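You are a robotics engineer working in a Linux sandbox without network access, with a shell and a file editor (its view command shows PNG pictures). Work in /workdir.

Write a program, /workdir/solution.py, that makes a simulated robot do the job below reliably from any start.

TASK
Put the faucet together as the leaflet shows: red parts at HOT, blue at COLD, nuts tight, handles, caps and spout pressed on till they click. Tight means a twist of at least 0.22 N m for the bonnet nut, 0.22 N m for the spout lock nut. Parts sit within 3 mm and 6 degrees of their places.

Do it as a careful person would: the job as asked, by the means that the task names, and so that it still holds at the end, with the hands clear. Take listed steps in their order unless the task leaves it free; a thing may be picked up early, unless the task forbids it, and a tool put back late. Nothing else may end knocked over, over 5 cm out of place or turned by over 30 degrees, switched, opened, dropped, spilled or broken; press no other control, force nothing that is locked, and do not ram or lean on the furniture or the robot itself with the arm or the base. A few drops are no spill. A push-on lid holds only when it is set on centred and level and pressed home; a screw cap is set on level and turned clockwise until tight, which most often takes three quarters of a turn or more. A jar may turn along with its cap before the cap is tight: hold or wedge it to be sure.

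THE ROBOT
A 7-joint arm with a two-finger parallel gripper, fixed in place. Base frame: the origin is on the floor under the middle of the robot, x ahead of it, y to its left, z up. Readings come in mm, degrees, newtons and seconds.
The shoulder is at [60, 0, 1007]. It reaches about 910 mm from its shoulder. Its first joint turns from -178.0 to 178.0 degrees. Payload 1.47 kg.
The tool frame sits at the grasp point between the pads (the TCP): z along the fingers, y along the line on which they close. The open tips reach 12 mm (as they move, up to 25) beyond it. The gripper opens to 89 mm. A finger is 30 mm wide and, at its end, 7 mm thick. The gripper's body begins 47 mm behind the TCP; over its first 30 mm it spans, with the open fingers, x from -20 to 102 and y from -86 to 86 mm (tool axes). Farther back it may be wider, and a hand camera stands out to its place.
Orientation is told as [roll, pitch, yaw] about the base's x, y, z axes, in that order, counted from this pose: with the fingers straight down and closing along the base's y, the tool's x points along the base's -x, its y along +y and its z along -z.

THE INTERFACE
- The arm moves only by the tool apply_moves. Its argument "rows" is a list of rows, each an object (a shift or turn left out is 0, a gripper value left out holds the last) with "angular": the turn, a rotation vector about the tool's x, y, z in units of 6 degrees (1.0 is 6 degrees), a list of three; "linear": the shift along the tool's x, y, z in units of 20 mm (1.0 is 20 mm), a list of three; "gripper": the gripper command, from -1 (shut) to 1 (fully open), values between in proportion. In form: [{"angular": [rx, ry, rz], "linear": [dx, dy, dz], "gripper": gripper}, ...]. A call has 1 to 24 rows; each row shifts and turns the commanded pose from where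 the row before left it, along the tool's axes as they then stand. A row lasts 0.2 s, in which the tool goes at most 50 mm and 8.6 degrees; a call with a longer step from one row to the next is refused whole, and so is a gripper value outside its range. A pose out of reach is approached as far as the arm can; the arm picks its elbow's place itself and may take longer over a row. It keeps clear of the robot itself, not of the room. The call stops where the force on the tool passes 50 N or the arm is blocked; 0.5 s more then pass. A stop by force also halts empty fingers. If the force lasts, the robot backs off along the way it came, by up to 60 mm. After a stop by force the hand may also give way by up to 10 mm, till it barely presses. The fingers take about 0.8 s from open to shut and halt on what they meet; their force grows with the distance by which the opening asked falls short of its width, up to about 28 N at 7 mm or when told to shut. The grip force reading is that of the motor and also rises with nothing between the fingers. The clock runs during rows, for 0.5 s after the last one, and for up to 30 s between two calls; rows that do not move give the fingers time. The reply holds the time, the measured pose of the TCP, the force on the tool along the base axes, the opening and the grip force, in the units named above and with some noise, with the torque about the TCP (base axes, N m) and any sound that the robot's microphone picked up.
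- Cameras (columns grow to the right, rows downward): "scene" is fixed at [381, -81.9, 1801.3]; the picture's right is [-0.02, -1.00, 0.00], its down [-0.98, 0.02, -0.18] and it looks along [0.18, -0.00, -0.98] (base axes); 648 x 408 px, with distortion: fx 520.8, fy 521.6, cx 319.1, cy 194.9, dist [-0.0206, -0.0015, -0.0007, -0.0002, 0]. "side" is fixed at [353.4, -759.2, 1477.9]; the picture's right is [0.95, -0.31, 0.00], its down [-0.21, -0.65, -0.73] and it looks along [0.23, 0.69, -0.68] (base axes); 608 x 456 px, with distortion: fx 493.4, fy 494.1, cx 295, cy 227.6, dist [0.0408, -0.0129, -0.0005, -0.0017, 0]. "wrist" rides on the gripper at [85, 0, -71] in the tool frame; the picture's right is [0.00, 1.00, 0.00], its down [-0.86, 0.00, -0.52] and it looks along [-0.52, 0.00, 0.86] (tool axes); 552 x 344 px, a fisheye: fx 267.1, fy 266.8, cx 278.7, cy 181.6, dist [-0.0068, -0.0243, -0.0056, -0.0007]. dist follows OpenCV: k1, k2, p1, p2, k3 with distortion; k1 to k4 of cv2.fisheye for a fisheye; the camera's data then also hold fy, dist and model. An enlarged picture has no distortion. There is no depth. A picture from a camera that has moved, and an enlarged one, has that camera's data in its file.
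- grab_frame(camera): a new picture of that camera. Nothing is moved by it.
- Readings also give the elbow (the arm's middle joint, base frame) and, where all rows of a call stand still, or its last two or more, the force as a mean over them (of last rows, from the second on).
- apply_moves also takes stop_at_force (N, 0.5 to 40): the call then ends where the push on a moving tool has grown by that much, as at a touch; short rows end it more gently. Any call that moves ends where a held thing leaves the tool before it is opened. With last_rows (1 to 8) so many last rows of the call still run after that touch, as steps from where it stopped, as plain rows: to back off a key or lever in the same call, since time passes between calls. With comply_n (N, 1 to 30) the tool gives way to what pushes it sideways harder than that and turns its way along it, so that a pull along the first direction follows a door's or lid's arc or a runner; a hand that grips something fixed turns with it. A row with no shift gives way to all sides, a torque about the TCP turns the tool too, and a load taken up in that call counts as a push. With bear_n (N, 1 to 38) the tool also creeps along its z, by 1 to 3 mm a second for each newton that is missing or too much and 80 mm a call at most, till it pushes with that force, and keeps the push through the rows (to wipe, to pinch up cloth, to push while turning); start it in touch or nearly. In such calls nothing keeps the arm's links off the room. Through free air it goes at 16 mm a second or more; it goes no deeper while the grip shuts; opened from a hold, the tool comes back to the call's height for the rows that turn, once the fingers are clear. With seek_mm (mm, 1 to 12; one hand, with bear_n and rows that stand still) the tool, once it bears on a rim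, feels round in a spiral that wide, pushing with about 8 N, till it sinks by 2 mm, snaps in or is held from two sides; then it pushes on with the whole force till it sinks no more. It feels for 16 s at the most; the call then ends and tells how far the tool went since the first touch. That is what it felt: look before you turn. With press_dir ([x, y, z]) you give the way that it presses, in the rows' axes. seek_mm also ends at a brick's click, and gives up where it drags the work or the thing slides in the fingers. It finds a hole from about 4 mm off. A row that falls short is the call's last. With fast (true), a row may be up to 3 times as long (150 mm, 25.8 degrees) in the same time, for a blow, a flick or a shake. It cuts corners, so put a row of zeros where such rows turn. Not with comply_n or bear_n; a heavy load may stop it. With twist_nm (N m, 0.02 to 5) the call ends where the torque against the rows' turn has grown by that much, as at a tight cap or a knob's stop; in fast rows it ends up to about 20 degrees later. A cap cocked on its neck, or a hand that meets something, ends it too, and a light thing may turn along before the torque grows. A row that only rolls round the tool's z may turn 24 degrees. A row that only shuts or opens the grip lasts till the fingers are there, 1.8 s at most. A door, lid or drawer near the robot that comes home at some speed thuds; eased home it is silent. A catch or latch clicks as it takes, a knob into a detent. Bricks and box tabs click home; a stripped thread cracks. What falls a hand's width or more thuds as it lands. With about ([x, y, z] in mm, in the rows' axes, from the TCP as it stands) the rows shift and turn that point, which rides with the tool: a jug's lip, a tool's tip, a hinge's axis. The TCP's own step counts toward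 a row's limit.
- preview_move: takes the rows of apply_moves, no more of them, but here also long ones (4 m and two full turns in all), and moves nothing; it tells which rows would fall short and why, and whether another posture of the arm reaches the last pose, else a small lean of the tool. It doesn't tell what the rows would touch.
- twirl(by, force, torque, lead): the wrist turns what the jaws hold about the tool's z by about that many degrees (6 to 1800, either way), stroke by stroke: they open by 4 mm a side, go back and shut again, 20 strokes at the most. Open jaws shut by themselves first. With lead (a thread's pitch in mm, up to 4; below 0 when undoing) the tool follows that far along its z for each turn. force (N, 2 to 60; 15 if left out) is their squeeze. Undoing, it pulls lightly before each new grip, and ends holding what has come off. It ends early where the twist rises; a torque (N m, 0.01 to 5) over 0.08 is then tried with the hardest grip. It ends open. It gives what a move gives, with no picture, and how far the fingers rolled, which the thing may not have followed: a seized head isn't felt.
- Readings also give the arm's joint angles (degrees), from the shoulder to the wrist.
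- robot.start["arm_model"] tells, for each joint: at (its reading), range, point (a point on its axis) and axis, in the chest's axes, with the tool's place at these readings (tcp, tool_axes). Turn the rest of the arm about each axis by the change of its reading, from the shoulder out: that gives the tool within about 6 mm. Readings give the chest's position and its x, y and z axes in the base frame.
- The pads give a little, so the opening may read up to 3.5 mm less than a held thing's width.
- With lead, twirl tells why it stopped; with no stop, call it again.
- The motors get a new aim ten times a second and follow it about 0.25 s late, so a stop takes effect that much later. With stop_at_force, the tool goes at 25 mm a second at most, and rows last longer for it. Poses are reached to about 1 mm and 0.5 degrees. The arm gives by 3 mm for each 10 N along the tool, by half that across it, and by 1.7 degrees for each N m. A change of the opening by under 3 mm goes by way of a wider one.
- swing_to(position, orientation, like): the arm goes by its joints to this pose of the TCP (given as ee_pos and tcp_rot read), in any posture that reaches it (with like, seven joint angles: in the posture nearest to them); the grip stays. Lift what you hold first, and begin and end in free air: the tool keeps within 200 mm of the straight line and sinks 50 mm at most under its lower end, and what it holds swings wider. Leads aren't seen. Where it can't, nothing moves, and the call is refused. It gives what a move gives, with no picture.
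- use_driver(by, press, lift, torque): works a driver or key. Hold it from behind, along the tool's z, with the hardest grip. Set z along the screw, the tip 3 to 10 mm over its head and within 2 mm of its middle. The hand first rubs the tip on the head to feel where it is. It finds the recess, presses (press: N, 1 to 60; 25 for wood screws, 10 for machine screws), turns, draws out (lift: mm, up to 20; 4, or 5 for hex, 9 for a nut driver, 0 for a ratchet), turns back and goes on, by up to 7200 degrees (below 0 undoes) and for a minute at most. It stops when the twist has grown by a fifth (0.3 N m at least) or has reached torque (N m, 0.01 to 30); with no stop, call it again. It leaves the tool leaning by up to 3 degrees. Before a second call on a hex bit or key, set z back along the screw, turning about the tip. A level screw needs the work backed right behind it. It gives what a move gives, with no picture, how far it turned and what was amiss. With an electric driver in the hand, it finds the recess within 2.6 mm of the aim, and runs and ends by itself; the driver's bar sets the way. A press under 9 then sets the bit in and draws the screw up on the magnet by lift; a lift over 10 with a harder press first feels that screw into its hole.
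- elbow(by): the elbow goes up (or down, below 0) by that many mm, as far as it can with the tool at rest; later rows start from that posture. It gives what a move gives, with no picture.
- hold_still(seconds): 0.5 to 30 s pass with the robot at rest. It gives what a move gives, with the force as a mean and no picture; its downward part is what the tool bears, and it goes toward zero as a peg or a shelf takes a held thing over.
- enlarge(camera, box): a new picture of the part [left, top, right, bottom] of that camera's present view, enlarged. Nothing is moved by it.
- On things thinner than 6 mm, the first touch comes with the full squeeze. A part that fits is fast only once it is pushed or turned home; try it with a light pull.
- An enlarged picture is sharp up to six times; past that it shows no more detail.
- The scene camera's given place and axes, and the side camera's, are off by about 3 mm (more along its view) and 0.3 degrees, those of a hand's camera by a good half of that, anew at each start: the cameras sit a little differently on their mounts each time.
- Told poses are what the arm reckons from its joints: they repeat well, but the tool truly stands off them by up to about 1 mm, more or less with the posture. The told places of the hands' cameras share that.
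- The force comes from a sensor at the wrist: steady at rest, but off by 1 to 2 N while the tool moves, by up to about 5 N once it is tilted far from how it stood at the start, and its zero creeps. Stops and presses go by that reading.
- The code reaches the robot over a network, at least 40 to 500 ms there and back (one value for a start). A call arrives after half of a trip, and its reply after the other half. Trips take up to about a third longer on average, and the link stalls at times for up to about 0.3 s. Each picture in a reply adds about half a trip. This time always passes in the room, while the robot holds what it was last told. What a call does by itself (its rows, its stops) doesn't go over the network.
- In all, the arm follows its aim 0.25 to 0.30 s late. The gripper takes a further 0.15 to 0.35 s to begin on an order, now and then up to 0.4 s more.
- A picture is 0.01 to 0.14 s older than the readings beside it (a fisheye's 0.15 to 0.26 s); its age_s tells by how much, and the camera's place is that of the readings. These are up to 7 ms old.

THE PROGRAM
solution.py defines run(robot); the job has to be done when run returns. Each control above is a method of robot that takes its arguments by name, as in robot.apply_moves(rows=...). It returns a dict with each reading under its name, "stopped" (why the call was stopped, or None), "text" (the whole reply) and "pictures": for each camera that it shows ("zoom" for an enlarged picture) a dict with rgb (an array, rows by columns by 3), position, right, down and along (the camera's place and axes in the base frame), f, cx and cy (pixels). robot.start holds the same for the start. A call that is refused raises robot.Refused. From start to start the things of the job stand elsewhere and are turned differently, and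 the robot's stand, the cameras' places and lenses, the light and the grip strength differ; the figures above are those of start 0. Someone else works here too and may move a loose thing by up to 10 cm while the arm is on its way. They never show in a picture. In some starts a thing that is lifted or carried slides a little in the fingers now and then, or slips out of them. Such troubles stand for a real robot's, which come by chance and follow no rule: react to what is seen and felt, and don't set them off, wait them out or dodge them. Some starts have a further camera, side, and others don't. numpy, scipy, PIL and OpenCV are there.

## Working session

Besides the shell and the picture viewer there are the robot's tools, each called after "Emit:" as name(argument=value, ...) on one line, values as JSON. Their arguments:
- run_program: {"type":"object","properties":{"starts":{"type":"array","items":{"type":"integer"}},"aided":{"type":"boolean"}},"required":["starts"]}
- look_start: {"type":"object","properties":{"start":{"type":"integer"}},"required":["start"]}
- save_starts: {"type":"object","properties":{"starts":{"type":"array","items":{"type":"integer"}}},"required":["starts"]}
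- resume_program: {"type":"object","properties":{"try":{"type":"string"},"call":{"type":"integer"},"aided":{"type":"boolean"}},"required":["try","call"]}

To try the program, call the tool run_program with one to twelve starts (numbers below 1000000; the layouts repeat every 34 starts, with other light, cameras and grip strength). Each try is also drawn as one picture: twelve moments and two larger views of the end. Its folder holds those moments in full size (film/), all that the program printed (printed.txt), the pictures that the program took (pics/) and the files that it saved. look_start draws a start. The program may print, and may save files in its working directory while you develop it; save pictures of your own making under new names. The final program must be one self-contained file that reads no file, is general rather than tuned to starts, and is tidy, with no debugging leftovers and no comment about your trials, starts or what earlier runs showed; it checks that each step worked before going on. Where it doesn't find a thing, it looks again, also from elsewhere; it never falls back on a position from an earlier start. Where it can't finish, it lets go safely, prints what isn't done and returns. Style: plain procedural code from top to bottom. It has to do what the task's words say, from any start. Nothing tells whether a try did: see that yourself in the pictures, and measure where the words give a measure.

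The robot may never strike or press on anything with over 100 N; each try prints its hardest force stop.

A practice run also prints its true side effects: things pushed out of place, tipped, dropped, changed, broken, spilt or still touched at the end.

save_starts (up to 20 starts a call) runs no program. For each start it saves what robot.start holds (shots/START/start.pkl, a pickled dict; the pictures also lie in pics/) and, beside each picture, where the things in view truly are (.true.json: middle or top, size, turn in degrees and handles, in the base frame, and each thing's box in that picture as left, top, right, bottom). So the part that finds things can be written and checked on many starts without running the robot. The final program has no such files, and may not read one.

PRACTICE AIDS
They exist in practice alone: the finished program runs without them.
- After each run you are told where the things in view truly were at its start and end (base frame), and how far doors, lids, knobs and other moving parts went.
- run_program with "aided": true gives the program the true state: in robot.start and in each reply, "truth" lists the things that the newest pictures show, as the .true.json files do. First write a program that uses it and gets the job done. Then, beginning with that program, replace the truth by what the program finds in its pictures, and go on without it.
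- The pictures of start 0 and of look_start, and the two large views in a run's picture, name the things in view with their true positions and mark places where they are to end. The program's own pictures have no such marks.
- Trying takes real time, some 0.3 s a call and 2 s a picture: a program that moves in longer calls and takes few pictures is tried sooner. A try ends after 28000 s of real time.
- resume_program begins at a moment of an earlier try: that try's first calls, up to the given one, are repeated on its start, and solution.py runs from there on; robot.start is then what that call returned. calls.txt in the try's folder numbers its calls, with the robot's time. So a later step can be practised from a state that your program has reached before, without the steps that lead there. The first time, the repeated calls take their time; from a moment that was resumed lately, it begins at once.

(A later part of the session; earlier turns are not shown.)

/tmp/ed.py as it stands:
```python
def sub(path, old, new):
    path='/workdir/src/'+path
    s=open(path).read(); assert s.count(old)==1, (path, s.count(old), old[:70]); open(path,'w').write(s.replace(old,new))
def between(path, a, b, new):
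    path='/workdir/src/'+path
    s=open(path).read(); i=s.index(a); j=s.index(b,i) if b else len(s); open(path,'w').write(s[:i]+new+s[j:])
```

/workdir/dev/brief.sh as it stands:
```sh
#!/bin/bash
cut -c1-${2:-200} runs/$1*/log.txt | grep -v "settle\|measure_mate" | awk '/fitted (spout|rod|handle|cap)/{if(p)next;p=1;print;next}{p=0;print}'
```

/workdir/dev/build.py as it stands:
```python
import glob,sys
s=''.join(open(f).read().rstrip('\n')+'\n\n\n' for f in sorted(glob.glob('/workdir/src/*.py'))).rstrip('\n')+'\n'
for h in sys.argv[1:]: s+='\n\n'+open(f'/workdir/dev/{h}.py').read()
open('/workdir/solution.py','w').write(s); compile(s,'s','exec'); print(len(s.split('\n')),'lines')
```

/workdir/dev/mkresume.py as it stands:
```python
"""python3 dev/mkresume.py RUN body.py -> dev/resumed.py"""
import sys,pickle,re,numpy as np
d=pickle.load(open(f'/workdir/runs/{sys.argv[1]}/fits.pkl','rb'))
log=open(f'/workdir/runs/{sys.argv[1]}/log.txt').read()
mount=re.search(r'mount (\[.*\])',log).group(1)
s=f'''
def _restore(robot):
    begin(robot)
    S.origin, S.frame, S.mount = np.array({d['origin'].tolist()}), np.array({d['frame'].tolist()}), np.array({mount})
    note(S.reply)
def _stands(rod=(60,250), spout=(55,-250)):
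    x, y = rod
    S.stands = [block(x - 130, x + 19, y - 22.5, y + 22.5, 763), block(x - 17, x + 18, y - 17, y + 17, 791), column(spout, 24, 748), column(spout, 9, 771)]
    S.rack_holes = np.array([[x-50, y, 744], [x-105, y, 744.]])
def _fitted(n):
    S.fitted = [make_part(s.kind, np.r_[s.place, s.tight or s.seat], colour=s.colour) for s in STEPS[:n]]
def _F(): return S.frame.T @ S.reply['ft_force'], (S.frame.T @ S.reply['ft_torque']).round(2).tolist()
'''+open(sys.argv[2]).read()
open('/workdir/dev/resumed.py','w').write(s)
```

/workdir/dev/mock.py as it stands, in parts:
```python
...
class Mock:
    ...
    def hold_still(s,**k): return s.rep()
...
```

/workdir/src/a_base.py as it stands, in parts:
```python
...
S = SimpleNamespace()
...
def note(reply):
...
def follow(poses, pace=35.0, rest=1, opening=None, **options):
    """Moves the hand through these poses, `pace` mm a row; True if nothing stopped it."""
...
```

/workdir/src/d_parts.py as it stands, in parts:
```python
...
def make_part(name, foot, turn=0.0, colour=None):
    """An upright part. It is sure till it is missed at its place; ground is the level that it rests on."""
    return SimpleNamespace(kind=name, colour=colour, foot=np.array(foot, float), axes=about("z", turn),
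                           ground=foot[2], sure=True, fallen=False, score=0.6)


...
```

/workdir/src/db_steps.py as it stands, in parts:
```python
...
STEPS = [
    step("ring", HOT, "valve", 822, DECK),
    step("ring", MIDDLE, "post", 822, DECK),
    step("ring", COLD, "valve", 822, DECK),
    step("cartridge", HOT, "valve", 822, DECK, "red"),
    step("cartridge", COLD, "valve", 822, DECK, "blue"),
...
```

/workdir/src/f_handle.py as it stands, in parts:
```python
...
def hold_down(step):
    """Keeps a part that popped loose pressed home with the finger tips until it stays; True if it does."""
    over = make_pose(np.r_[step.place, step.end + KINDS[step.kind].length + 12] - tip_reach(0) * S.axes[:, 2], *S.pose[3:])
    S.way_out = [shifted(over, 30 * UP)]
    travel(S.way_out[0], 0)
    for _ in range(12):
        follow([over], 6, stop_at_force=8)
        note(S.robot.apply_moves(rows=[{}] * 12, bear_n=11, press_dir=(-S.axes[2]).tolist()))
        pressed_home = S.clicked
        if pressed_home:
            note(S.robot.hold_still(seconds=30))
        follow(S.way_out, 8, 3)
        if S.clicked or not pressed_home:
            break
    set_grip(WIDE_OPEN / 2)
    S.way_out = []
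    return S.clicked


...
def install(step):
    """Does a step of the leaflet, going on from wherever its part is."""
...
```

```bash
cd /workdir; for r in 039 040 041 042 043 044 045 046 047 048; do d=$(ls -d runs/${r}_*); echo "=== $d"; awk '/^def _F\(\)/{p=1;next} p' $d/solution.py | awk '/^import time as _time/{exit} {print}' | cut -c1-190 | tail -n +3 | head -16; cut -c1-150 $d/printed.txt | head -14; done 2>/dev/null | head -190
```

```text
=== runs/039_start46
    set_grip(0); note(S.robot.hold_still(seconds=0.6)); z=S.tcp[2]; F0=S.force
    print('gripped', S.pose, S.opening, S.force)
    for k in range(8):
        nudge(1.0*UP); print(k, round(S.tcp[2]-z,1), S.force-F0, _extra(S.reply))
        if (S.force-F0)[2] < -force: break
def run(robot):
    _restore(robot)
    _pull(np.array([-1.0,104.1,878.9,135.3,-11.4]), 20)
    print(S.reply['text'])
gripped [ -0.9 104.3 879.5 135.2 -11.3] 43.5 [0.2 0.4 0.8]
0 0.6 [ 0.   0.  -1.1] []
1 1.4 [ 0.1 -0.3 -0.2] []
2 2.2 [-0.1 -0.2 -1.1] []
3 3.9 [-0.  -0.1 -1.1] []
4 4.4 [ 0.1  0.1 -1.3] []
5 5.7 [ 0.1 -0.1 -1.2] []
6 6.4 [-0.1  0.  -1.1] []
7 7.6 [-0.1 -0.1 -1.3] []
clock: 901.6
ee_pos: [551.4, 456.7, 887.1]
tcp_rot: [-0.3, -11.3, 0.3]
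ft_force: [-0.1, 0.3, -0.5]
mean force: [-0.1, 0.29, -0.39]
=== runs/040_start46
    _restore(robot)
    rng=np.random.default_rng(0)
    pose=np.array([-1.0,104.1,878.9,135.3,-11.4])
    follow([shifted(pose, 20*UP), pose], 5, 1)
    for n in range(24):
        variant=n%3
        follow([shifted(pose, np.r_[rng.normal(0,0.5,2),0])],rest=2)
        set_grip(0); a=_heard(); z=S.tcp[2]; F0=S.force; worst=0; w=S.opening
        for k in range(10):
            nudge(1.5*UP); worst=min(worst,(S.force-F0)[2])
            if _heard() or (S.tcp[2]-z>4 and (S.force-F0)[2]>-3): break
        b=_heard(); up=S.tcp[2]-z
        S.clicked=False
        follow([shifted(S.pose,-20*UP)],1,0,stop_at_force=11); c=_heard(); F=S.force-F0; zz=S.tcp[2]
        if variant==0: set_grip(51.2)
        if variant==1:
0 0 grip 43.5 [] pull -1.2 up 4.4 [] press ['heard: snap'] [ 0.2 -0.1  0.3] z 878.9 open ['heard: pop'] 50.8
1 1 grip 43.5 [] pull -2.1 up 0.4 ['heard: snap'] press [] [-1.6  0.   3. ] z 879.2 open ['heard: pop'] 50.8
2 2 grip 43.5 [] pull -2.4 up 0.3 ['heard: snap'] press [] [ 0.5  0.4 -0.1] z 879.6 open ['heard: pop'] 52.0
3 0 grip 43.5 ['heard: snap'] pull -6.1 up 5.2 ['heard: pop'] press [] [-1.2 -0.6 -0.8] z 881.0 open [] 50.8
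4 1 grip 43.5 [] pull -1.4 up 5.0 [] press ['heard: snap'] [-1.5 -0.4  3. ] z 876.0 open ['heard: pop'] 51.5
5 2 grip 43.5 [] pull -0.9 up 4.5 [] press ['heard: snap'] [ 0.8 -0.2  1.5] z 879.4 open ['heard: pop'] 51.5
6 0 grip 46.5 [] pull -1.5 up 6.0 [] press ['heard: snap'] [0.1 0.1 0.4] z 879.2 open ['heard: pop'] 50.8
7 1 grip 43.5 [] pull -1.1 up 4.3 [] press ['heard: snap'] [2.4 0.6 2.8] z 878.8 open ['heard: pop'] 51.5
8 2 grip 43.5 ['heard: snap'] pull -7.2 up 6.9 ['heard: pop'] press ['heard: snap'] [-2.5  0.5 -2.9] z 879.6 open ['heard: pop'] 52.0
9 0 grip 43.5 ['heard: snap'] pull -10.0 up 6.8 ['heard: pop'] press ['heard: snap'] [ 0.2  0.1 -6. ] z 879.3 open ['heard: pop'] 50.8
10 1 grip 45.5 [] pull -1.3 up 4.3 [] press ['heard: snap'] [-1.7 -0.6  3.4] z 878.6 open [] 51.2
11 2 grip 44.0 [] pull -4.4 up 5.1 ['heard: pop'] press ['heard: snap'] [-0.2 -2.1  0.3] z 879.3 open ['heard: pop'] 53.2
12 0 grip 43.5 ['heard: snap'] pull -9.9 up 8.6 ['heard: pop'] press ['heard: snap'] [-0.8  0.8 -4.1] z 879.9 open [] 50.8
13 1 grip 43.5 [] pull -7.6 up 7.4 ['heard: pop'] press ['heard: snap'] [-1.6 -0.3  1.3] z 878.9 open [] 50.8
=== runs/041_start46
    _restore(robot)
    rng=np.random.default_rng(0)
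    pose=np.array([-1.0,104.1,878.9,135.3,-11.4])
    for n in range(8):
        set_grip(0); F0=S.force
        lean=(-11.4,0)[n%2]; head=(135.3,-20)[n%2]
        p=make_pose(np.r_[HOT,872+np.sin(np.radians(abs(lean)))*11]-hand_axes(head,lean)[:,2]*tip_reach(0),head,lean)
        follow([shifted(p,15*UP)],rest=2)
        follow([shifted(p,-8*UP)],2,0,stop_at_force=(3,3,6,6,10,10,15,15)[n]); print(n,'press',_heard(),S.force-F0,S.pose-p)
        follow([shifted(p,15*UP)],rest=2); print('  up',_heard())
        follow([shifted(pose,40*UP)],opening=56,rest=3)
        follow([pose],5,1)
        set_grip(0); a=_heard(); worst=0; z=S.tcp[2]
        for k in range(10):
            nudge(1.5*UP); worst=min(worst,(S.force-F0)[2])
            if _heard() or (S.tcp[2]-z>4 and (S.force-F0)[2]>-3): break
0 press ['heard: snap'] [-0.4 -0.1  1.4] [ 0.9  0.2 -0.6 -0.  -0.1]
  up ['heard: pop']
  grip [] pull -0.9 []
  open []
1 press [] [-0.7 -0.1  1. ] [ 0.2 -0.1  0.7 -0.  -0.1]
  up []
  grip [] pull -0.9 []
  open []
2 press ['heard: snap'] [-0.4  0.1  1. ] [ 1.   0.4 -0.6  0.   0.1]
  up ['heard: pop']
  grip [] pull -1.8 ['heard: snap']
  open ['heard: pop']
3 press [] [-0.4  0.1  0.5] [ 0.4  0.1 -0.8  0.2  0. ]
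  up []
=== runs/042_start46
    _restore(robot)
    set_grip(0)
    for n,(dx,dy,top) in enumerate([(0,0,12),(0,0,30),(0,0,8),(9,0,15),(-9,0,15),(0,12,15),(0,-12,15),(0,0,12)]):
        p=make_pose(np.r_[HOT,872]+[dx,dy,0]+UP*tip_reach(0),0,0)
        follow([shifted(p,12*UP),shifted(p,1.5*UP)],5,rest=3); F0=S.force; out=[]
        for k in range(30):
            nudge(-0.7*UP); f=(S.force-F0)[2]; out.append('%.1f:%.1f%s'%(S.tcp[2]-p[2],f,_heard()))
            if f>top: break
        out.append('|')
        for k in range(30):
            nudge(0.7*UP); f=(S.force-F0)[2]; out.append('%.1f:%.1f%s'%(S.tcp[2]-p[2],f,_heard()))
            if S.tcp[2]-p[2]>1.5: break
        print(n,(dx,dy),' '.join(out))
        follow([shifted(p,12*UP)])
    print([t for t in S.robot.grab_frame(camera='wrist').get('truth',[]) if 'handle' in str(t)][:1])
0 (0, 0) 0.9:0.1 1.1:0.0 -0.1:0.1 -0.8:0.3 -0.8:0.5 -0.8:2.4 -0.6:4.1 snap -0.6:4.9 -0.6:6.1 -0.6:6.4 -0.6:7.5 -0.6:8.7 -0.6:8.8 -0.6:10.2 -0.6:11.4 -
1 (0, 0) 1.3:-0.1 0.1:-0.1 -0.8:0.0 -0.7:0.2 -0.8:2.2 -0.6:4.0 snap -0.6:3.9 -0.6:5.2 -0.6:6.5 -0.6:7.7 -0.6:7.7 -0.6:8.8 -0.6:10.1 -0.6:10.2 -0.7:11.
2 (0, 0) 0.6:0.2 0.7:0.1 -0.4:0.1 -0.9:1.0 -0.9:1.3 -0.9:2.6 -0.6:4.0 snap -0.6:4.5 -0.6:6.5 -0.6:7.6 -0.6:7.8 -0.6:9.2 | -0.6:8.9 -0.6:7.8 -0.6:6.4 -
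3 (9, 0) 0.6:0.1 -0.2:0.1 -0.1:0.2 -1.0:0.9 -1.0:2.8 -0.8:4.4 snap -0.8:5.1 -0.8:5.3 -0.8:6.4 -0.8:7.6 -0.8:8.9 -0.8:8.7 -0.8:10.0 -0.8:11.3 -0.8:11.3
4 (-9, 0) 1.0:0.3 -0.1:0.0 -0.0:0.0 -0.7:0.7 -0.7:2.4 -0.5:4.1 snap -0.5:4.2 -0.5:4.7 -0.5:6.4 -0.5:7.7 -0.5:7.9 -0.5:8.8 -0.5:10.0 -0.5:11.3 -0.5:11.
5 (0, 12) 1.4:-0.2 0.2:-0.2 -0.9:0.0 -1.1:1.2 -1.0:1.7 -0.6:3.8 snap -0.6:3.7 -0.6:4.2 -0.6:5.4 -0.6:6.6 -0.6:7.9 -0.6:7.8 -0.6:9.4 -0.6:10.6 -0.6:10.
6 (0, -12) 1.0:-0.1 0.1:-0.2 0.3:-0.4 -0.4:0.6 -0.4:2.3 -0.4:3.5 -0.4:4.8 -0.4:4.5 -0.4:6.0 -0.4:7.1 -0.4:7.3 -0.4:8.5 -0.4:9.7 -0.4:9.7 -0.4:11.0 -0.
7 (0, 0) 0.7:-0.3 -0.3:-0.2 -0.1:-0.1 -0.4:1.2 -0.4:2.1 -0.4:3.5 -0.5:4.9 -0.5:4.7 -0.5:5.9 -0.5:7.3 -0.5:8.4 -0.5:8.5 -0.5:10.0 -0.5:10.2 -0.5:10.4 -
[{'name': 'cross handle', 'centre': [554.0, 457.0, 859.0], 'size': [56.0, 56.0, 26.0], 'yaw': 45.0, 'tilt': 0, 'foot_top_z': [846.0, 872.0]}]
=== runs/043_start46
    p=make_pose(np.r_[HOT,872]+[dx,dy,0]+UP*tip_reach(0),0,0)
    follow([shifted(p,6*UP),shifted(p,1.5*UP)],5,rest=2); F0=S.force; h=''
    note(S.robot.apply_moves(rows=[{}]*10, bear_n=top)); h+=_heard(); f=(S.force-F0)[2]
    if wait: note(S.robot.hold_still(seconds=wait)); h+=_heard()
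    if wig:
        rows=[{'linear':[wig/20*np.cos(a),wig/20*np.sin(a),0]} for a in np.radians(np.arange(0,720,45))]
        note(S.robot.apply_moves(rows=rows, bear_n=top)); h+=_heard()
    follow([shifted(p,6*UP)],rest=2); h+=' |'+_heard()
    print((dx,dy,top,wait,wig),'%.1f'%f,h)
    return 'pop' not in h
def run(robot):
    _restore(robot)
    set_grip(0)
    for a in [(0,0,10)]*6+[(0,0,10,10)]+[(0,0,30)]*2+[(0,0,10,0,1.5)]*2+[(0,-12,15)]*2+[(0,12,15)]*2:
        if _press(*a): break
(0, 0, 10, 0, 0) 9.1  snap | pop
(0, 0, 10, 0, 0) 9.8  snap | pop
(0, 0, 10, 0, 0) 9.6  snap | pop
(0, 0, 10, 0, 0) 9.7  snap | pop
(0, 0, 10, 0, 0) 9.4  snap | pop
(0, 0, 10, 0, 0) 9.3  snap | pop
(0, 0, 10, 10, 0) 9.6  snap | pop
(0, 0, 30, 0, 0) 30.5  snap |
=== runs/044_start46
    p=make_pose(np.r_[HOT,872]+[dx,dy,0]+UP*tip_reach(0),0,0)
    follow([shifted(p,6*UP),shifted(p,1.5*UP)],5,rest=2); F0=S.force; h=''
    note(S.robot.apply_moves(rows=[{}]*10, bear_n=top)); h+=_heard(); f=(S.force-F0)[2]
    if wait: note(S.robot.hold_still(seconds=wait)); h+=_heard()
    if wig:
        rows=[{'linear':[wig/20*np.cos(a),wig/20*np.sin(a),0]} for a in np.radians(np.arange(0,720,45))]
        note(S.robot.apply_moves(rows=rows, bear_n=top)); h+=_heard()
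    follow([shifted(p,6*UP)],rest=2); h+=' |'+_heard()
    print((dx,dy,top,wait,wig),'%.1f'%f,h)
    return 'pop' not in h

def _unsnap():
    p=make_pose(np.r_[HOT,846+5]+UP*tip_reach(43),45,0)
    follow([shifted(p,45*UP)],opening=58,rest=3); follow([p],5,1); set_grip(0); h=_heard()
    follow([shifted(p,9*UP)],2,2); h+=_heard(); set_grip(58); h+=_heard(); follow([shifted(p,40*UP)],rest=1); set_grip(0); print('   unsnap',h)
def run(robot):
(0, 0, 10, 0, 0) 9.1  snap | pop
(0, 0, 10, 0, 1.5) 8.9  snap | pop
(0, 0, 10, 0, 0) 9.4  snap | pop
(0, -12, 15, 0, 0) 14.1  snap |
   unsnap  snap pop
(0, 0, 10, 0, 0) 8.9  snap | pop
(0, 12, 15, 0, 0) 13.8  snap |
   unsnap  pop
(0, 0, 10, 0, 0) 9.3  snap | pop
(0, 0, 30, 0, 0) 30.2  snap |
   unsnap 
(0, 0, 10, 0, 0) 9.2  snap | pop
(18, 0, 15, 0, 0) 14.0  snap | pop
(0, 0, 10, 0, 0) 7.9  | pop
=== runs/045_start46
    p=make_pose(np.r_[HOT,872]+[dx,dy,0]+UP*tip_reach(0),0,0)
    follow([shifted(p,6*UP),shifted(p,1.5*UP)],5,rest=2); F0=S.force; h=''
    note(S.robot.apply_moves(rows=[{}]*10, bear_n=top)); h+=_heard(); f=(S.force-F0)[2]
    if wait: note(S.robot.hold_still(seconds=wait)); h+=_heard()
    if wig:
        rows=[{'linear':[wig/20*np.cos(a),wig/20*np.sin(a),0]} for a in np.radians(np.arange(0,720,45))]
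        note(S.robot.apply_moves(rows=rows, bear_n=top)); h+=_heard()
    follow([shifted(p,6*UP)],rest=2); h+=' |'+_heard()
    return 'pop' not in h

def _unsnap():
    p=make_pose(np.r_[HOT,846+5]+UP*tip_reach(43),45,0)
    follow([shifted(p,45*UP)],opening=58,rest=3); follow([p],5,1); set_grip(0); h=_heard()
    follow([shifted(p,9*UP)],2,2); h+=_heard(); set_grip(58); h+=_heard(); follow([shifted(p,40*UP)],rest=1); set_grip(0); return 'pop' in h

def run(robot):
(0, 0, 10) --++++
(0, 0, 15) ?+++++
(0, 0, 22) ??++++
(0, 0, 30) ??++++
(0, 12, 8) --++++
(0, 12, 15) ??++++
(0, -12, 15) ??++++
```

```bash
cd /workdir; cat > /tmp/body.py <<'E'
def run(robot):
    _restore(robot); _stands(); _fitted(11); S.off_centre=[0.0]
    step=STEPS[11]
    S.loose=[make_part('handle',np.r_[step.place,step.end])]
    print(hold_down(step), S.pose)
    _fitted(12)
    at=lambda x,y: S.frame.T@(np.array([x,y,740.])-S.origin)
    S.loose=[make_part('cap',at(476,378),0,'red'),make_part('cap',at(629,241),0,'blue'),make_part('handle',at(680,122),-24-45)]
    install(STEPS[13]); print(S.clicked)
    note(robot.hold_still(seconds=20)); print(S.clicked)
E
python3 dev/mkresume.py 038_start46 /tmp/body.py; python3 dev/build.py hooks resumed
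```

```text
1967 lines
```

Emit:
resume_program(try="038_start46", call=302)

```text
start 46: the program ran to its end; ended at 1167 s after 46 calls; force stops 0; side effects: none; picture: runs/056_start46/film.png
truly, at the start (base frame, mm): base ring middle [391.0, 452.0, 744.0], turned 123.0 degrees; base ring middle [495.0, 197.0, 744.0], turned -134.0 degrees; base ring middle [722.0, 46.0, 744.0], turned -147.0 degrees; red cartridge middle [410.0, 576.0, 771.0], turned 89.0 degrees; tall trim bell middle [318.0, 399.0, 757.0], turned -67.0 degrees; blue cartridge middle [430.0, 404.0, 771.0], turned 51.0 degrees; tall trim bell middle [606.0, 184.0, 757.0], turned 144.0 degrees; low spout collar middle [578.0, 273.0, 751.0], turned -56.0 degrees; lift rod middle [491.0, 605.0, 805.0], turned -45.0 degrees; bonnet nut middle [417.0, 328.0, 751.0], turned 169.0 degrees; cross handle middle [490.0, 508.0, 753.0], turned 20.0 degrees; red index cap middle [476.0, 378.0, 747.0], turned 145.0 degrees; bonnet nut middle [555.0, 132.0, 751.0], turned -93.0 degrees; cross handle middle [680.0, 122.0, 753.0], turned -24.0 degrees; blue index cap middle [629.0, 241.0, 747.0], turned -60.0 degrees; spout lock nut middle [525.0, 326.0, 746.0], turned 70.0 degrees
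truly, at the end (base frame, mm): base ring middle [554.0, 457.0, 802.0], turned 111.0 degrees; base ring middle [626.0, 385.0, 802.0], turned -125.0 degrees; base ring middle [697.0, 314.0, 802.0], turned -14.0 degrees; tall trim bell middle [555.0, 457.0, 823.0], turned -82.0 degrees; blue cartridge middle [698.0, 313.0, 829.0], turned -73.0 degrees; tall trim bell middle [697.0, 314.0, 823.0], turned 46.0 degrees; low spout collar middle [625.0, 386.0, 817.0], turned -50.0 degrees; lift rod middle [491.0, 605.0, 805.0], turned -45.0 degrees; cross handle middle [554.0, 457.0, 859.0], turned 46.0 degrees; red index cap middle [554.0, 457.0, 874.0], turned 147.0 degrees; cross handle middle [680.0, 122.0, 753.0], turned -24.0 degrees; blue index cap middle [629.0, 241.0, 747.0], turned -60.0 degrees; faucet spout middle [811.0, 217.0, 817.0], turned -45.0 degrees; faucet leaflet middle [752.0, 512.0, 873.0], turned -45.0 degrees; light leaflet middle [895.0, 655.0, 873.0], turned 135.0 degrees
True [ -4.3 104.5 929.7 135.4 -11.3]
True
True
```

```bash
cd /workdir; dev/brief.sh 056 | head -50
```

```text
   892     ~ ['heard: snap'] F [-3.   0.7 10.8] open 0.0 pose [ -3.4 104.5 897.9 135.3 -11.5]
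   925     ~ ['heard: pop'] F [0.2 0.2 0.6] open 0.0 pose [ -4.4 105.  929.1 135.3 -11.7]
   930     ~ ['heard: snap'] F [-2.8  0.5 10.7] open 0.0 pose [ -2.9 105.5 897.6 135.3 -11.5]
   963     ~ ['heard: pop'] F [0.3 0.3 0.5] open 0.0 pose [ -4.1 104.8 930.3 135.3 -11.3]
   968     ~ ['heard: snap'] F [-3.2  0.4 10.8] open 0.0 pose [ -2.7 105.  897.7 135.4 -11.1]
  1001     ~ ['heard: pop'] F [0.4 0.1 0.5] open 0.0 pose [ -4.4 104.7 930.3 134.8 -11.4]
  1006     ~ ['heard: snap'] F [-4.7 -0.1 10.5] open 0.0 pose [ -3.3 105.4 897.7 135.4 -11.5]
  1038     ~ ['heard: pop'] F [0.4 0.2 0.5] open 0.0 pose [ -4.4 103.8 931.  135.3 -11.1]
  1043     ~ ['heard: snap'] F [-3.8  0.6 12.3] open 0.0 pose [ -2.7 105.7 897.8 135.3 -11.8]
  1076     ~ ['heard: pop'] F [-0.1  0.4  0.6] open 0.0 pose [ -3.8 104.8 929.3 135.3 -11. ]
  1081     ~ ['heard: snap'] F [-3.   0.6 10.8] open 0.0 pose [ -2.9 105.  897.9 134.9 -11.4]
  1116  == STEP red cap at HOT real 149 calls 28
  1116   pick cap [-109.8  101.6  740. ] pose [-109.8  101.6  772.3   30.     0. ] side 0 slack 14
  1120     fit 1 look_closely cap at [-110.6  101.6  740. ] d [ 0.3 -0.1  0. ] rot [0. 0. 0.] share 1.00 n 40
  1128   picked open 17.2 grip 27.8 held [ 0.6  0.  32. ] j [28.0, 33.8, 15.7, 105.8, -13.3, 42.4, -24.2]
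  1134     fit 2 fitted cap at [-12.5  94.5 885.4] d [ 0.2 -0.5  0. ] rot [ 0.  -0.3  0. ] share 1.00 n 36
  1138    lower 4 gap 1.3 F [0.7 0.6 1.5] xy [  0.1 102.2] 
  1141     ~ ['heard: snap'] F [1.3 0.6 0.8] open 17.2 pose [  0.1 101.1 899.5  30.6   0.1]
  1141    lower 11 gap 0.5 F [1.3 0.6 0.8] xy [  0.7 102. ] click
  1142    lower 3 gap 0.5 F [1.1 0.7 1.4] xy [  0.7 102. ] click
  1146     fit 4 seen_on_mate cap at [  0.2 101.7 866.8] d [ 0.2  0.1 -0.2] rot [0. 0. 0.] share 1.00 n 40
```

```bash
cd /workdir; cat > /tmp/e1.py <<'E'
exec(open('/tmp/ed.py').read())
sub('f_handle.py','''    for _ in range(12):
        follow([over]''','''    for _ in range(20):
        follow([over]''')
E
python3 /tmp/e1.py; python3 dev/build.py hooks; cp -r src /tmp/src_bak_056; cat dev/sumrun.py
```

```text
1943 lines
import sys,glob,re
for d in sorted(glob.glob(f'/workdir/runs/{sys.argv[1]}_*'),key=lambda d:int(d.split('start')[1])):
    try: L=open(d+'/log.txt').read().split('\n')
    except Exception: print(d,'no log'); continue
    P=open(d+'/printed.txt').read().strip().split('\n')
    print(d.split('/')[-1],'|',re.sub(r' +',' ',[l for l in L if 'END' in l][-1]) if any('END' in l for l in L) else 'no end','| thuds',sum('thud' in l for l in L),'|',' / '.join(p[:90] for p in P)[:520])
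```

Emit:
run_program(starts=[102,103,104,105,106,107,108,109,110,111])

```text
start 102: the program ran to its end; ended at 1119 s after 379 calls; force stops 0; side effects: none; picture: runs/057_start102/film.png
truly, at the start (base frame, mm): base ring middle [546.0, 157.0, 744.0], turned 176.0 degrees; base ring middle [531.0, -110.0, 744.0], turned 157.0 degrees; base ring middle [511.0, -378.0, 744.0], turned -83.0 degrees; red cartridge middle [775.0, 166.0, 771.0], turned -51.0 degrees; tall trim bell middle [711.0, 184.0, 757.0], turned 176.0 degrees; blue cartridge middle [597.0, 3.0, 771.0], turned -56.0 degrees; tall trim bell middle [596.0, -370.0, 757.0], turned -165.0 degrees; low spout collar middle [539.0, 75.0, 751.0], turned 132.0 degrees; lift rod middle [775.0, 130.0, 805.0], turned -90.0 degrees; bonnet nut middle [534.0, -4.0, 751.0], turned 22.0 degrees; cross handle middle [644.0, 62.0, 753.0], turned -177.0 degrees; red index cap middle [624.0, -45.0, 747.0], turned -93.0 degrees; bonnet nut middle [515.0, -250.0, 751.0], turned 155.0 degrees; cross handle middle [600.0, -223.0, 753.0], turned -1.0 degrees; blue index cap middle [599.0, -150.0, 747.0], turned -21.0 degrees; spout lock nut middle [615.0, -94.0, 746.0], turned 163.0 degrees
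truly, at the end (base frame, mm): base ring middle [716.0, -121.0, 802.0], turned 137.0 degrees; base ring middle [716.0, -19.0, 802.0], turned 168.0 degrees; base ring middle [715.0, -222.0, 802.0], turned -61.0 degrees; red cartridge middle [715.0, -19.0, 829.0], turned -67.0 degrees; tall trim bell middle [715.0, -19.0, 823.0], turned 159.0 degrees; blue cartridge middle [715.0, -222.0, 829.0], turned -76.0 degrees; tall trim bell middle [715.0, -222.0, 823.0], turned -149.0 degrees; low spout collar middle [715.0, -121.0, 817.0], turned 114.0 degrees; lift rod middle [752.0, -119.0, 813.0], turned -110.0 degrees; bonnet nut middle [715.0, -19.0, 823.0], turned -1.0 degrees; cross handle middle [715.0, -19.0, 859.0], turned 178.0 degrees; red index cap middle [715.0, -19.0, 874.0], turned -88.0 degrees; bonnet nut middle [715.0, -222.0, 823.0], turned 150.0 degrees; cross handle middle [715.0, -222.0, 859.0], turned 0.0 degrees; blue index cap middle [715.0, -222.0, 874.0], turned 6.0 degrees; spout lock nut middle [715.0, -120.0, 812.0], turned 150.0 degrees
The faucet is put together.

start 103: the program ran to its end; ended at 1761 s after 789 calls; force stops 0; side effects: none; picture: runs/057_start103/film.png
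truly, at the start (base frame, mm): base ring middle [413.0, 325.0, 744.0], turned 40.0 degrees; base ring middle [521.0, 208.0, 744.0], turned -51.0 degrees; base ring middle [774.0, 96.0, 744.0], turned -7.0 degrees; red cartridge middle [455.0, 578.0, 771.0], turned -14.0 degrees; tall trim bell middle [340.0, 445.0, 757.0], turned -37.0 degrees; blue cartridge middle [505.0, 467.0, 771.0], turned -27.0 degrees; tall trim bell middle [659.0, 78.0, 757.0], turned 40.0 degrees; low spout collar middle [608.0, 234.0, 751.0], turned 43.0 degrees; lift rod middle [527.0, 569.0, 805.0], turned -45.0 degrees; bonnet nut middle [446.0, 251.0, 751.0], turned -32.0 degrees; cross handle middle [455.0, 401.0, 753.0], turned -43.0 degrees; red index cap middle [497.0, 325.0, 747.0], turned -69.0 degrees; bonnet nut middle [566.0, 149.0, 751.0], turned 166.0 degrees; cross handle middle [706.0, 159.0, 753.0], turned 93.0 degrees; blue index cap middle [647.0, 195.0, 747.0], turned -38.0 degrees; spout lock nut middle [559.0, 311.0, 746.0], turned -9.0 degrees
truly, at the end (base frame, mm): base ring middle [589.0, 422.0, 802.0], turned 35.0 degrees; base ring middle [660.0, 349.0, 802.0], turned -52.0 degrees; base ring middle [734.0, 278.0, 802.0], turned 9.0 degrees; red cartridge middle [590.0, 422.0, 829.0], turned -32.0 degrees; tall trim bell middle [590.0, 422.0, 823.0], turned -57.0 degrees; blue cartridge middle [733.0, 278.0, 829.0], turned 77.0 degrees; tall trim bell middle [733.0, 279.0, 823.0], turned 175.0 degrees; low spout collar middle [661.0, 349.0, 817.0], turned -117.0 degrees; lift rod middle [704.0, 405.0, 746.0], turned -135.0 degrees; bonnet nut middle [589.0, 422.0, 823.0], turned -42.0 degrees; cross handle middle [589.0, 422.0, 859.0], turned -46.0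 degrees; red index cap middle [589.0, 422.0, 874.0], turned -69.0 degrees; bonnet nut middle [733.0, 278.0, 823.0], turned -71.0 degrees; cross handle middle [733.0, 278.0, 859.0], turned 45.0 degrees; blue index cap middle [733.0, 278.0, 874.0], turned -33.0 degrees; spout lock nut middle [661.0, 350.0, 812.0], turned -22.0 degrees
ring on the middle post: something is in the way of the ring
collar on the middle post: the arm was stopped on its way
rod in its hole: the arm was stopped on its way
rod in its hole: the rod is not in the fingers
rod in its hole: the rod is not in the fingers
rod in its hole: the rod is not in the fingers
rod in its hole: no place to look from
rod in its hole: no place to look from
Not done: rod in its hole; spout on the middle post

start 104: the program ran to its end; ended at 1198 s after 459 calls; force stops 0; side effects: none; picture: runs/057_start104/film.png
truly, at the start (base frame, mm): base ring middle [226.0, 495.0, 744.0], turned 91.0 degrees; base ring middle [319.0, 243.0, 744.0], turned 67.0 degrees; base ring middle [493.0, 52.0, 744.0], turned -44.0 degrees; red cartridge middle [263.0, 367.0, 771.0], turned 78.0 degrees; tall trim bell middle [143.0, 436.0, 757.0], turned -132.0 degrees; blue cartridge middle [317.0, 662.0, 771.0], turned -129.0 degrees; tall trim bell middle [467.0, 132.0, 757.0], turned -32.0 degrees; low spout collar middle [441.0, 295.0, 751.0], turned -40.0 degrees; lift rod middle [350.0, 605.0, 805.0], turned -45.0 degrees; bonnet nut middle [277.0, 305.0, 751.0], turned -35.0 degrees; cross handle middle [311.0, 426.0, 753.0], turned 105.0 degrees; red index cap middle [375.0, 372.0, 747.0], turned -117.0 degrees; bonnet nut middle [389.0, 164.0, 751.0], turned 134.0 degrees; cross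 handle middle [580.0, 117.0, 753.0], turned -145.0 degrees; blue index cap middle [536.0, 209.0, 747.0], turned 159.0 degrees; spout lock nut middle [338.0, 334.0, 746.0], turned 72.0 degrees
truly, at the end (base frame, mm): base ring middle [413.0, 458.0, 802.0], turned 72.0 degrees; base ring middle [484.0, 386.0, 802.0], turned 66.0 degrees; base ring middle [557.0, 314.0, 802.0], turned -19.0 degrees; red cartridge middle [413.0, 458.0, 829.0], turned 69.0 degrees; tall trim bell middle [412.0, 458.0, 823.0], turned -154.0 degrees; blue cartridge middle [557.0, 314.0, 829.0], turned -168.0 degrees; tall trim bell middle [556.0, 314.0, 823.0], turned -17.0 degrees; low spout collar middle [485.0, 385.0, 817.0], turned -40.0 degrees; lift rod middle [512.0, 412.0, 813.0], turned -67.0 degrees; bonnet nut middle [412.0, 457.0, 823.0], turned -53.0 degrees; cross handle middle [412.0, 457.0, 859.0], turned -135.0 degrees; red index cap middle [412.0, 457.0, 874.0], turned -115.0 degrees; bonnet nut middle [556.0, 314.0, 823.0], turned 84.0 degrees; cross handle middle [556.0, 314.0, 859.0], turned -135.0 degrees; blue index cap middle [556.0, 314.0, 874.0], turned 168.0 degrees; spout lock nut middle [484.0, 385.0, 812.0], turned 39.0 degrees
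bonnet nut at COLD: the bonnet nut has shifted in the fingers
handle at HOT: the handle is not in the fingers
The faucet is put together.

start 105: the program ran to its end; ended at 1019 s after 363 calls; force stops 0; side effects: none; picture: runs/057_start105/film.png
truly, at the start (base frame, mm): base ring middle [253.0, 283.0, 744.0], turned -88.0 degrees; base ring middle [461.0, 116.0, 744.0], turned -45.0 degrees; base ring middle [741.0, -34.0, 744.0], turned -113.0 degrees; red cartridge middle [384.0, 159.0, 771.0], turned 119.0 degrees; tall trim bell middle [376.0, 276.0, 757.0], turned 140.0 degrees; blue cartridge middle [534.0, 572.0, 771.0], turned -165.0 degrees; tall trim bell middle [568.0, -2.0, 757.0], turned 32.0 degrees; low spout collar middle [532.0, 166.0, 751.0], turned -22.0 degrees; lift rod middle [456.0, 499.0, 805.0], turned -45.0 degrees; bonnet nut middle [420.0, 215.0, 751.0], turned 76.0 degrees; cross handle middle [301.0, 378.0, 753.0], turned 15.0 degrees; red index cap middle [396.0, 344.0, 747.0], turned -177.0 degrees; bonnet nut middle [514.0, 71.0, 751.0], turned -59.0 degrees; cross handle middle [661.0, 70.0, 753.0], turned -44.0 degrees; blue index cap middle [586.0, 97.0, 747.0], turned 48.0 degrees; spout lock nut middle [463.0, 267.0, 746.0], turned -32.0 degrees
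truly, at the end (base frame, mm): base ring middle [590.0, 280.0, 802.0], turned -131.0 degrees; base ring middle [519.0, 351.0, 802.0], turned -24.0 degrees; base ring middle [663.0, 207.0, 802.0], turned -90.0 degrees; red cartridge middle [519.0, 351.0, 829.0], turned 130.0 degrees; tall trim bell middle [519.0, 352.0, 823.0], turned 136.0 degrees; blue cartridge middle [662.0, 207.0, 829.0], turned 161.0 degrees; tall trim bell middle [662.0, 208.0, 823.0], turned 51.0 degrees; low spout collar middle [591.0, 280.0, 817.0], turned -13.0 degrees; lift rod middle [616.0, 306.0, 813.0], turned -68.0 degrees; bonnet nut middle [519.0, 351.0, 823.0], turned 60.0 degrees; cross handle middle [519.0, 351.0, 859.0], turned -45.0 degrees; red index cap middle [519.0, 351.0, 874.0], turned 175.0 degrees; bonnet nut middle [662.0, 207.0, 823.0], turned -73.0 degrees; cross handle middle [662.0, 207.0, 859.0], turned -46.0 degrees; blue index cap middle [662.0, 207.0, 874.0], turned 57.0 degrees; spout lock nut middle [590.0, 279.0, 812.0], turned -53.0 degrees
The faucet is put together.

start 106: the program ran to its end; ended at 984 s after 363 calls; force stops 0; side effects: none; picture: runs/057_start106/film.png
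truly, at the start (base frame, mm): base ring middle [233.0, 319.0, 744.0], turned -168.0 degrees; base ring middle [436.0, 240.0, 744.0], turned 45.0 degrees; base ring middle [579.0, -8.0, 744.0], turned -89.0 degrees; red cartridge middle [388.0, 482.0, 771.0], turned 110.0 degrees; tall trim bell middle [179.0, 426.0, 757.0], turned 29.0 degrees; blue cartridge middle [293.0, 557.0, 771.0], turned 145.0 degrees; tall trim bell middle [509.0, 79.0, 757.0], turned -42.0 degrees; low spout collar middle [665.0, 233.0, 751.0], turned -16.0 degrees; lift rod middle [385.0, 569.0, 805.0], turned -45.0 degrees; bonnet nut middle [285.0, 255.0, 751.0], turned -146.0 degrees; cross handle middle [279.0, 392.0, 753.0], turned -37.0 degrees; red index cap middle [365.0, 306.0, 747.0], turned -50.0 degrees; bonnet nut middle [389.0, 169.0, 751.0], turned 46.0 degrees; cross handle middle [628.0, 72.0, 753.0], turned 155.0 degrees; blue index cap middle [498.0, 206.0, 747.0], turned 105.0 degrees; spout lock nut middle [351.0, 222.0, 746.0], turned -121.0 degrees
truly, at the end (base frame, mm): base ring middle [519.0, 350.0, 802.0], turned 141.0 degrees; base ring middle [448.0, 423.0, 802.0], turned 60.0 degrees; base ring middle [591.0, 278.0, 802.0], turned -61.0 degrees; red cartridge middle [447.0, 421.0, 829.0], turned 102.0 degrees; tall trim bell middle [447.0, 422.0, 823.0], turned 2.0 degrees; blue cartridge middle [591.0, 278.0, 829.0], turned 104.0 degrees; tall trim bell middle [592.0, 278.0, 823.0], turned -25.0 degrees; low spout collar middle [519.0, 349.0, 817.0], turned 0.0 degrees; lift rod middle [546.0, 378.0, 813.0], turned -68.0 degrees; bonnet nut middle [448.0, 422.0, 823.0], turned -168.0 degrees; cross handle middle [448.0, 422.0, 859.0], turned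 -46.0 degrees; red index cap middle [448.0, 422.0, 874.0], turned -49.0 degrees; bonnet nut middle [592.0, 278.0, 823.0], turned 24.0 degrees; cross handle middle [592.0, 278.0, 859.0], turned 135.0 degrees; blue index cap middle [592.0, 278.0, 874.0], turned 108.0 degrees; spout lock nut middle [520.0, 350.0, 812.0], turned -133.0 degrees
The faucet is put together.

start 107: the program ran to its end; ended at 2744 s after 989 calls; force stops 0; side effects: none; picture: runs/057_start107/film.png
truly, at the start (base frame, mm): base ring middle [342.0, 509.0, 744.0], turned -179.0 degrees; base ring middle [442.0, 315.0, 744.0], turned 32.0 degrees; base ring middle [677.0, 80.0, 744.0], turned -40.0 degrees; red cartridge middle [521.0, 557.0, 771.0], turned -154.0 degrees; tall trim bell middle [300.0, 422.0, 757.0], turned -48.0 degrees; blue cartridge middle [339.0, 375.0, 771.0], turned 42.0 degrees; tall trim bell middle [709.0, 169.0, 757.0], turned 149.0 degrees; low spout collar middle [603.0, 263.0, 751.0], turned -9.0 degrees; lift rod middle [491.0, 605.0, 805.0], turned -45.0 degrees; bonnet nut middle [346.0, 317.0, 751.0], turned 143.0 degrees; cross handle middle [456.0, 461.0, 753.0], turned 161.0 degrees; red index cap middle [527.0, 394.0, 747.0], turned -30.0 degrees; bonnet nut middle [534.0, 162.0, 751.0], turned 133.0 degrees; cross handle middle [605.0, 126.0, 753.0], turned 18.0 degrees; blue index cap middle [480.0, 267.0, 747.0], turned 142.0 degrees; spout lock nut middle [544.0, 318.0, 746.0], turned 80.0 degrees
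truly, at the end (base frame, mm): base ring middle [625.0, 386.0, 802.0], turned 154.0 degrees; base ring middle [554.0, 457.0, 802.0], turned 36.0 degrees; base ring middle [698.0, 314.0, 802.0], turned 99.0 degrees; red cartridge middle [554.0, 457.0, 829.0], turned -161.0 degrees; tall trim bell middle [553.0, 456.0, 823.0], turned -65.0 degrees; blue cartridge middle [698.0, 314.0, 829.0], turned 124.0 degrees; tall trim bell middle [697.0, 315.0, 823.0], turned 161.0 degrees; low spout collar middle [625.0, 386.0, 817.0], turned 0.0 degrees; lift rod middle [653.0, 412.0, 813.0], turned -64.0 degrees; bonnet nut middle [554.0, 457.0, 823.0], turned 121.0 degrees; cross handle middle [554.0, 457.0, 859.0], turned 135.0 degrees; red index cap middle [554.0, 457.0, 874.0], turned -28.0 degrees; bonnet nut middle [698.0, 314.0, 823.0], turned 12.0 degrees; cross handle middle [698.0, 314.0, 859.0], turned -135.0 degrees; blue index cap middle [698.0, 314.0, 874.0], turned 136.0 degrees; spout lock nut middle [626.0, 385.0, 812.0], turned 70.0 degrees
spout on the middle post: the arm was stopped on its way
spout on the middle post: the spout was not found
spout on the middle post: the spout was not found
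spout on the middle post: the spout was not found
spout on the middle post: the spout was not found
spout on the middle post: the spout was not found
Not done: spout on the middle post

start 108: the program ran to its end; ended at 1395 s after 619 calls; force stops 0; side effects: none; picture: runs/057_start108/film.png
truly, at the start (base frame, mm): base ring middle [363.0, 199.0, 744.0], turned -41.0 degrees; base ring middle [489.0, 95.0, 744.0], turned -54.0 degrees; base ring middle [655.0, -122.0, 744.0], turned 45.0 degrees; red cartridge middle [377.0, 282.0, 771.0], turned 131.0 degrees; tall trim bell middle [311.0, 313.0, 757.0], turned 160.0 degrees; blue cartridge middle [487.0, 148.0, 771.0], turned -155.0 degrees; tall trim bell middle [529.0, 202.0, 757.0], turned -116.0 degrees; low spout collar middle [631.0, 67.0, 751.0], turned -37.0 degrees; lift rod middle [491.0, 463.0, 805.0], turned -45.0 degrees; bonnet nut middle [437.0, 169.0, 751.0], turned 112.0 degrees; cross handle middle [444.0, 338.0, 753.0], turned 42.0 degrees; red index cap middle [461.0, 249.0, 747.0], turned -57.0 degrees; bonnet nut middle [527.0, 25.0, 751.0], turned -157.0 degrees; cross handle middle [685.0, -10.0, 753.0], turned -49.0 degrees; blue index cap middle [661.0, 123.0, 747.0], turned -52.0 degrees; spout lock nut middle [586.0, 147.0, 746.0], turned 155.0 degrees
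truly, at the end (base frame, mm): base ring middle [554.0, 316.0, 802.0], turned -47.0 degrees; base ring middle [627.0, 244.0, 802.0], turned -44.0 degrees; base ring middle [697.0, 171.0, 802.0], turned 72.0 degrees; red cartridge middle [553.0, 315.0, 829.0], turned 125.0 degrees; tall trim bell middle [698.0, 173.0, 823.0], turned 123.0 degrees; blue cartridge middle [698.0, 173.0, 829.0], turned -159.0 degrees; tall trim bell middle [554.0, 315.0, 823.0], turned -107.0 degrees; low spout collar middle [625.0, 245.0, 817.0], turned -20.0 degrees; lift rod middle [653.0, 271.0, 813.0], turned -67.0 degrees; bonnet nut middle [554.0, 316.0, 823.0], turned 103.0 degrees; cross handle middle [554.0, 316.0, 859.0], turned 44.0 degrees; red index cap middle [554.0, 316.0, 874.0], turned -56.0 degrees; bonnet nut middle [698.0, 172.0, 823.0], turned -170.0 degrees; cross handle middle [698.0, 172.0, 859.0], turned -44.0 degrees; blue index cap middle [698.0, 172.0, 874.0], turned -24.0 degrees; spout lock nut middle [626.0, 244.0, 812.0], turned 149.0 degrees
ring at HOT: the arm was stopped on its way
bell at HOT: the arm was stopped on its way
handle at HOT: the handle is not in the fingers
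handle at COLD: the handle did not go on
The faucet is put together.

start 109: the program ran to its end; ended at 1058 s after 377 calls; force stops 0; side effects: none; picture: runs/057_start109/film.png
truly, at the start (base frame, mm): base ring middle [354.0, 514.0, 744.0], turned -126.0 degrees; base ring middle [460.0, 127.0, 744.0], turned 133.0 degrees; base ring middle [650.0, -76.0, 744.0], turned -158.0 degrees; red cartridge middle [406.0, 208.0, 771.0], turned 53.0 degrees; tall trim bell middle [254.0, 354.0, 757.0], turned -127.0 degrees; blue cartridge middle [296.0, 294.0, 771.0], turned -65.0 degrees; tall trim bell middle [710.0, 134.0, 757.0], turned -36.0 degrees; low spout collar middle [529.0, 186.0, 751.0], turned -46.0 degrees; lift rod middle [456.0, 499.0, 805.0], turned -45.0 degrees; bonnet nut middle [360.0, 244.0, 751.0], turned 130.0 degrees; cross handle middle [437.0, 377.0, 753.0], turned 141.0 degrees; red index cap middle [368.0, 326.0, 747.0], turned -15.0 degrees; bonnet nut middle [513.0, 83.0, 751.0], turned 44.0 degrees; cross handle middle [615.0, 23.0, 753.0], turned 99.0 degrees; blue index cap middle [573.0, 77.0, 747.0], turned -150.0 degrees; spout lock nut middle [468.0, 220.0, 746.0], turned -48.0 degrees
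truly, at the end (base frame, mm): base ring middle [519.0, 351.0, 802.0], turned -149.0 degrees; base ring middle [590.0, 280.0, 802.0], turned 143.0 degrees; base ring middle [662.0, 207.0, 802.0], turned -132.0 degrees; red cartridge middle [518.0, 352.0, 829.0], turned 59.0 degrees; tall trim bell middle [519.0, 352.0, 823.0], turned -151.0 degrees; blue cartridge middle [662.0, 207.0, 829.0], turned -95.0 degrees; tall trim bell middle [662.0, 207.0, 823.0], turned -29.0 degrees; low spout collar middle [590.0, 279.0, 817.0], turned -39.0 degrees; lift rod middle [617.0, 307.0, 813.0], turned -68.0 degrees; bonnet nut middle [519.0, 351.0, 823.0], turned 111.0 degrees; cross handle middle [519.0, 351.0, 859.0], turned 134.0 degrees; red index cap middle [519.0, 351.0, 874.0], turned -24.0 degrees; bonnet nut middle [662.0, 208.0, 823.0], turned 31.0 degrees; cross handle middle [662.0, 208.0, 859.0], turned 135.0 degrees; blue index cap middle [662.0, 208.0, 874.0], turned -140.0 degrees; spout lock nut middle [590.0, 279.0, 812.0], turned -58.0 degrees
The faucet is put together.

start 110: the program ran to its end; ended at 1015 s after 363 calls; force stops 0; side effects: none; picture: runs/057_start110/film.png
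truly, at the start (base frame, mm): base ring middle [508.0, 211.0, 744.0], turned 44.0 degrees; base ring middle [351.0, 426.0, 744.0], turned -117.0 degrees; base ring middle [686.0, -60.0, 744.0], turned 167.0 degrees; red cartridge middle [291.0, 367.0, 771.0], turned -104.0 degrees; tall trim bell middle [575.0, 637.0, 757.0], turned 112.0 degrees; blue cartridge middle [329.0, 309.0, 771.0], turned -19.0 degrees; tall trim bell middle [745.0, 35.0, 757.0], turned 2.0 degrees; low spout collar middle [628.0, 37.0, 751.0], turned 127.0 degrees; lift rod middle [491.0, 534.0, 805.0], turned -45.0 degrees; bonnet nut middle [401.0, 295.0, 751.0], turned -22.0 degrees; cross handle middle [436.0, 381.0, 753.0], turned 164.0 degrees; red index cap middle [470.0, 280.0, 747.0], turned -159.0 degrees; bonnet nut middle [554.0, 163.0, 751.0], turned -35.0 degrees; cross handle middle [678.0, 127.0, 753.0], turned 73.0 degrees; blue index cap middle [623.0, 179.0, 747.0], turned -77.0 degrees; spout lock nut middle [502.0, 326.0, 746.0], turned 76.0 degrees
truly, at the end (base frame, mm): base ring middle [554.0, 387.0, 802.0], turned 57.0 degrees; base ring middle [627.0, 315.0, 802.0], turned -139.0 degrees; base ring middle [698.0, 243.0, 802.0], turned -168.0 degrees; red cartridge middle [554.0, 387.0, 829.0], turned -124.0 degrees; tall trim bell middle [554.0, 386.0, 823.0], turned 98.0 degrees; blue cartridge middle [698.0, 243.0, 829.0], turned -47.0 degrees; tall trim bell middle [698.0, 243.0, 823.0], turned 21.0 degrees; low spout collar middle [627.0, 314.0, 817.0], turned 153.0 degrees; lift rod middle [652.0, 341.0, 813.0], turned -66.0 degrees; bonnet nut middle [554.0, 387.0, 823.0], turned -48.0 degrees; cross handle middle [554.0, 387.0, 859.0], turned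 135.0 degrees; red index cap middle [554.0, 387.0, 874.0], turned -155.0 degrees; bonnet nut middle [698.0, 243.0, 823.0], turned -53.0 degrees; cross handle middle [698.0, 243.0, 859.0], turned 44.0 degrees; blue index cap middle [698.0, 243.0, 874.0], turned -73.0 degrees; spout lock nut middle [626.0, 315.0, 812.0], turned 58.0 degrees
The faucet is put together.

start 111: the program ran to its end; ended at 1215 s after 498 calls; force stops 0; side effects: none; picture: runs/057_start111/film.png
truly, at the start (base frame, mm): base ring middle [484.0, 377.0, 744.0], turned -70.0 degrees; base ring middle [515.0, 202.0, 744.0], turned 71.0 degrees; base ring middle [743.0, 66.0, 744.0], turned -148.0 degrees; red cartridge middle [453.0, 572.0, 771.0], turned -102.0 degrees; tall trim bell middle [317.0, 406.0, 757.0], turned 120.0 degrees; blue cartridge middle [570.0, 337.0, 771.0], turned 126.0 degrees; tall trim bell middle [651.0, 95.0, 757.0], turned 169.0 degrees; low spout collar middle [632.0, 246.0, 751.0], turned 26.0 degrees; lift rod middle [527.0, 569.0, 805.0], turned -45.0 degrees; bonnet nut middle [386.0, 320.0, 751.0], turned 142.0 degrees; cross handle middle [421.0, 429.0, 753.0], turned -137.0 degrees; red index cap middle [427.0, 347.0, 747.0], turned -47.0 degrees; bonnet nut middle [580.0, 128.0, 751.0], turned -149.0 degrees; cross handle middle [714.0, 156.0, 753.0], turned -62.0 degrees; blue index cap middle [683.0, 212.0, 747.0], turned 23.0 degrees; spout lock nut middle [541.0, 288.0, 746.0], turned -109.0 degrees
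truly, at the end (base frame, mm): base ring middle [590.0, 422.0, 802.0], turned -74.0 degrees; base ring middle [661.0, 351.0, 802.0], turned 76.0 degrees; base ring middle [733.0, 279.0, 802.0], turned -131.0 degrees; red cartridge middle [589.0, 422.0, 829.0], turned -119.0 degrees; tall trim bell middle [589.0, 423.0, 823.0], turned 102.0 degrees; blue cartridge middle [733.0, 278.0, 829.0], turned -20.0 degrees; tall trim bell middle [732.0, 278.0, 823.0], turned -43.0 degrees; low spout collar middle [662.0, 350.0, 817.0], turned 29.0 degrees; lift rod middle [688.0, 376.0, 813.0], turned -65.0 degrees; bonnet nut middle [589.0, 422.0, 823.0], turned 119.0 degrees; cross handle middle [589.0, 422.0, 859.0], turned -135.0 degrees; red index cap middle [589.0, 422.0, 874.0], turned -51.0 degrees; bonnet nut middle [733.0, 278.0, 823.0], turned 70.0 degrees; cross handle middle [733.0, 278.0, 859.0], turned -135.0 degrees; blue index cap middle [733.0, 278.0, 874.0], turned 27.0 degrees; spout lock nut middle [661.0, 350.0, 812.0], turned -119.0 degrees
collar on the middle post: the arm was stopped on its way
collar on the middle post: the arm was stopped on its way
handle at HOT: the handle is not in the fingers
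The faucet is put together.
```

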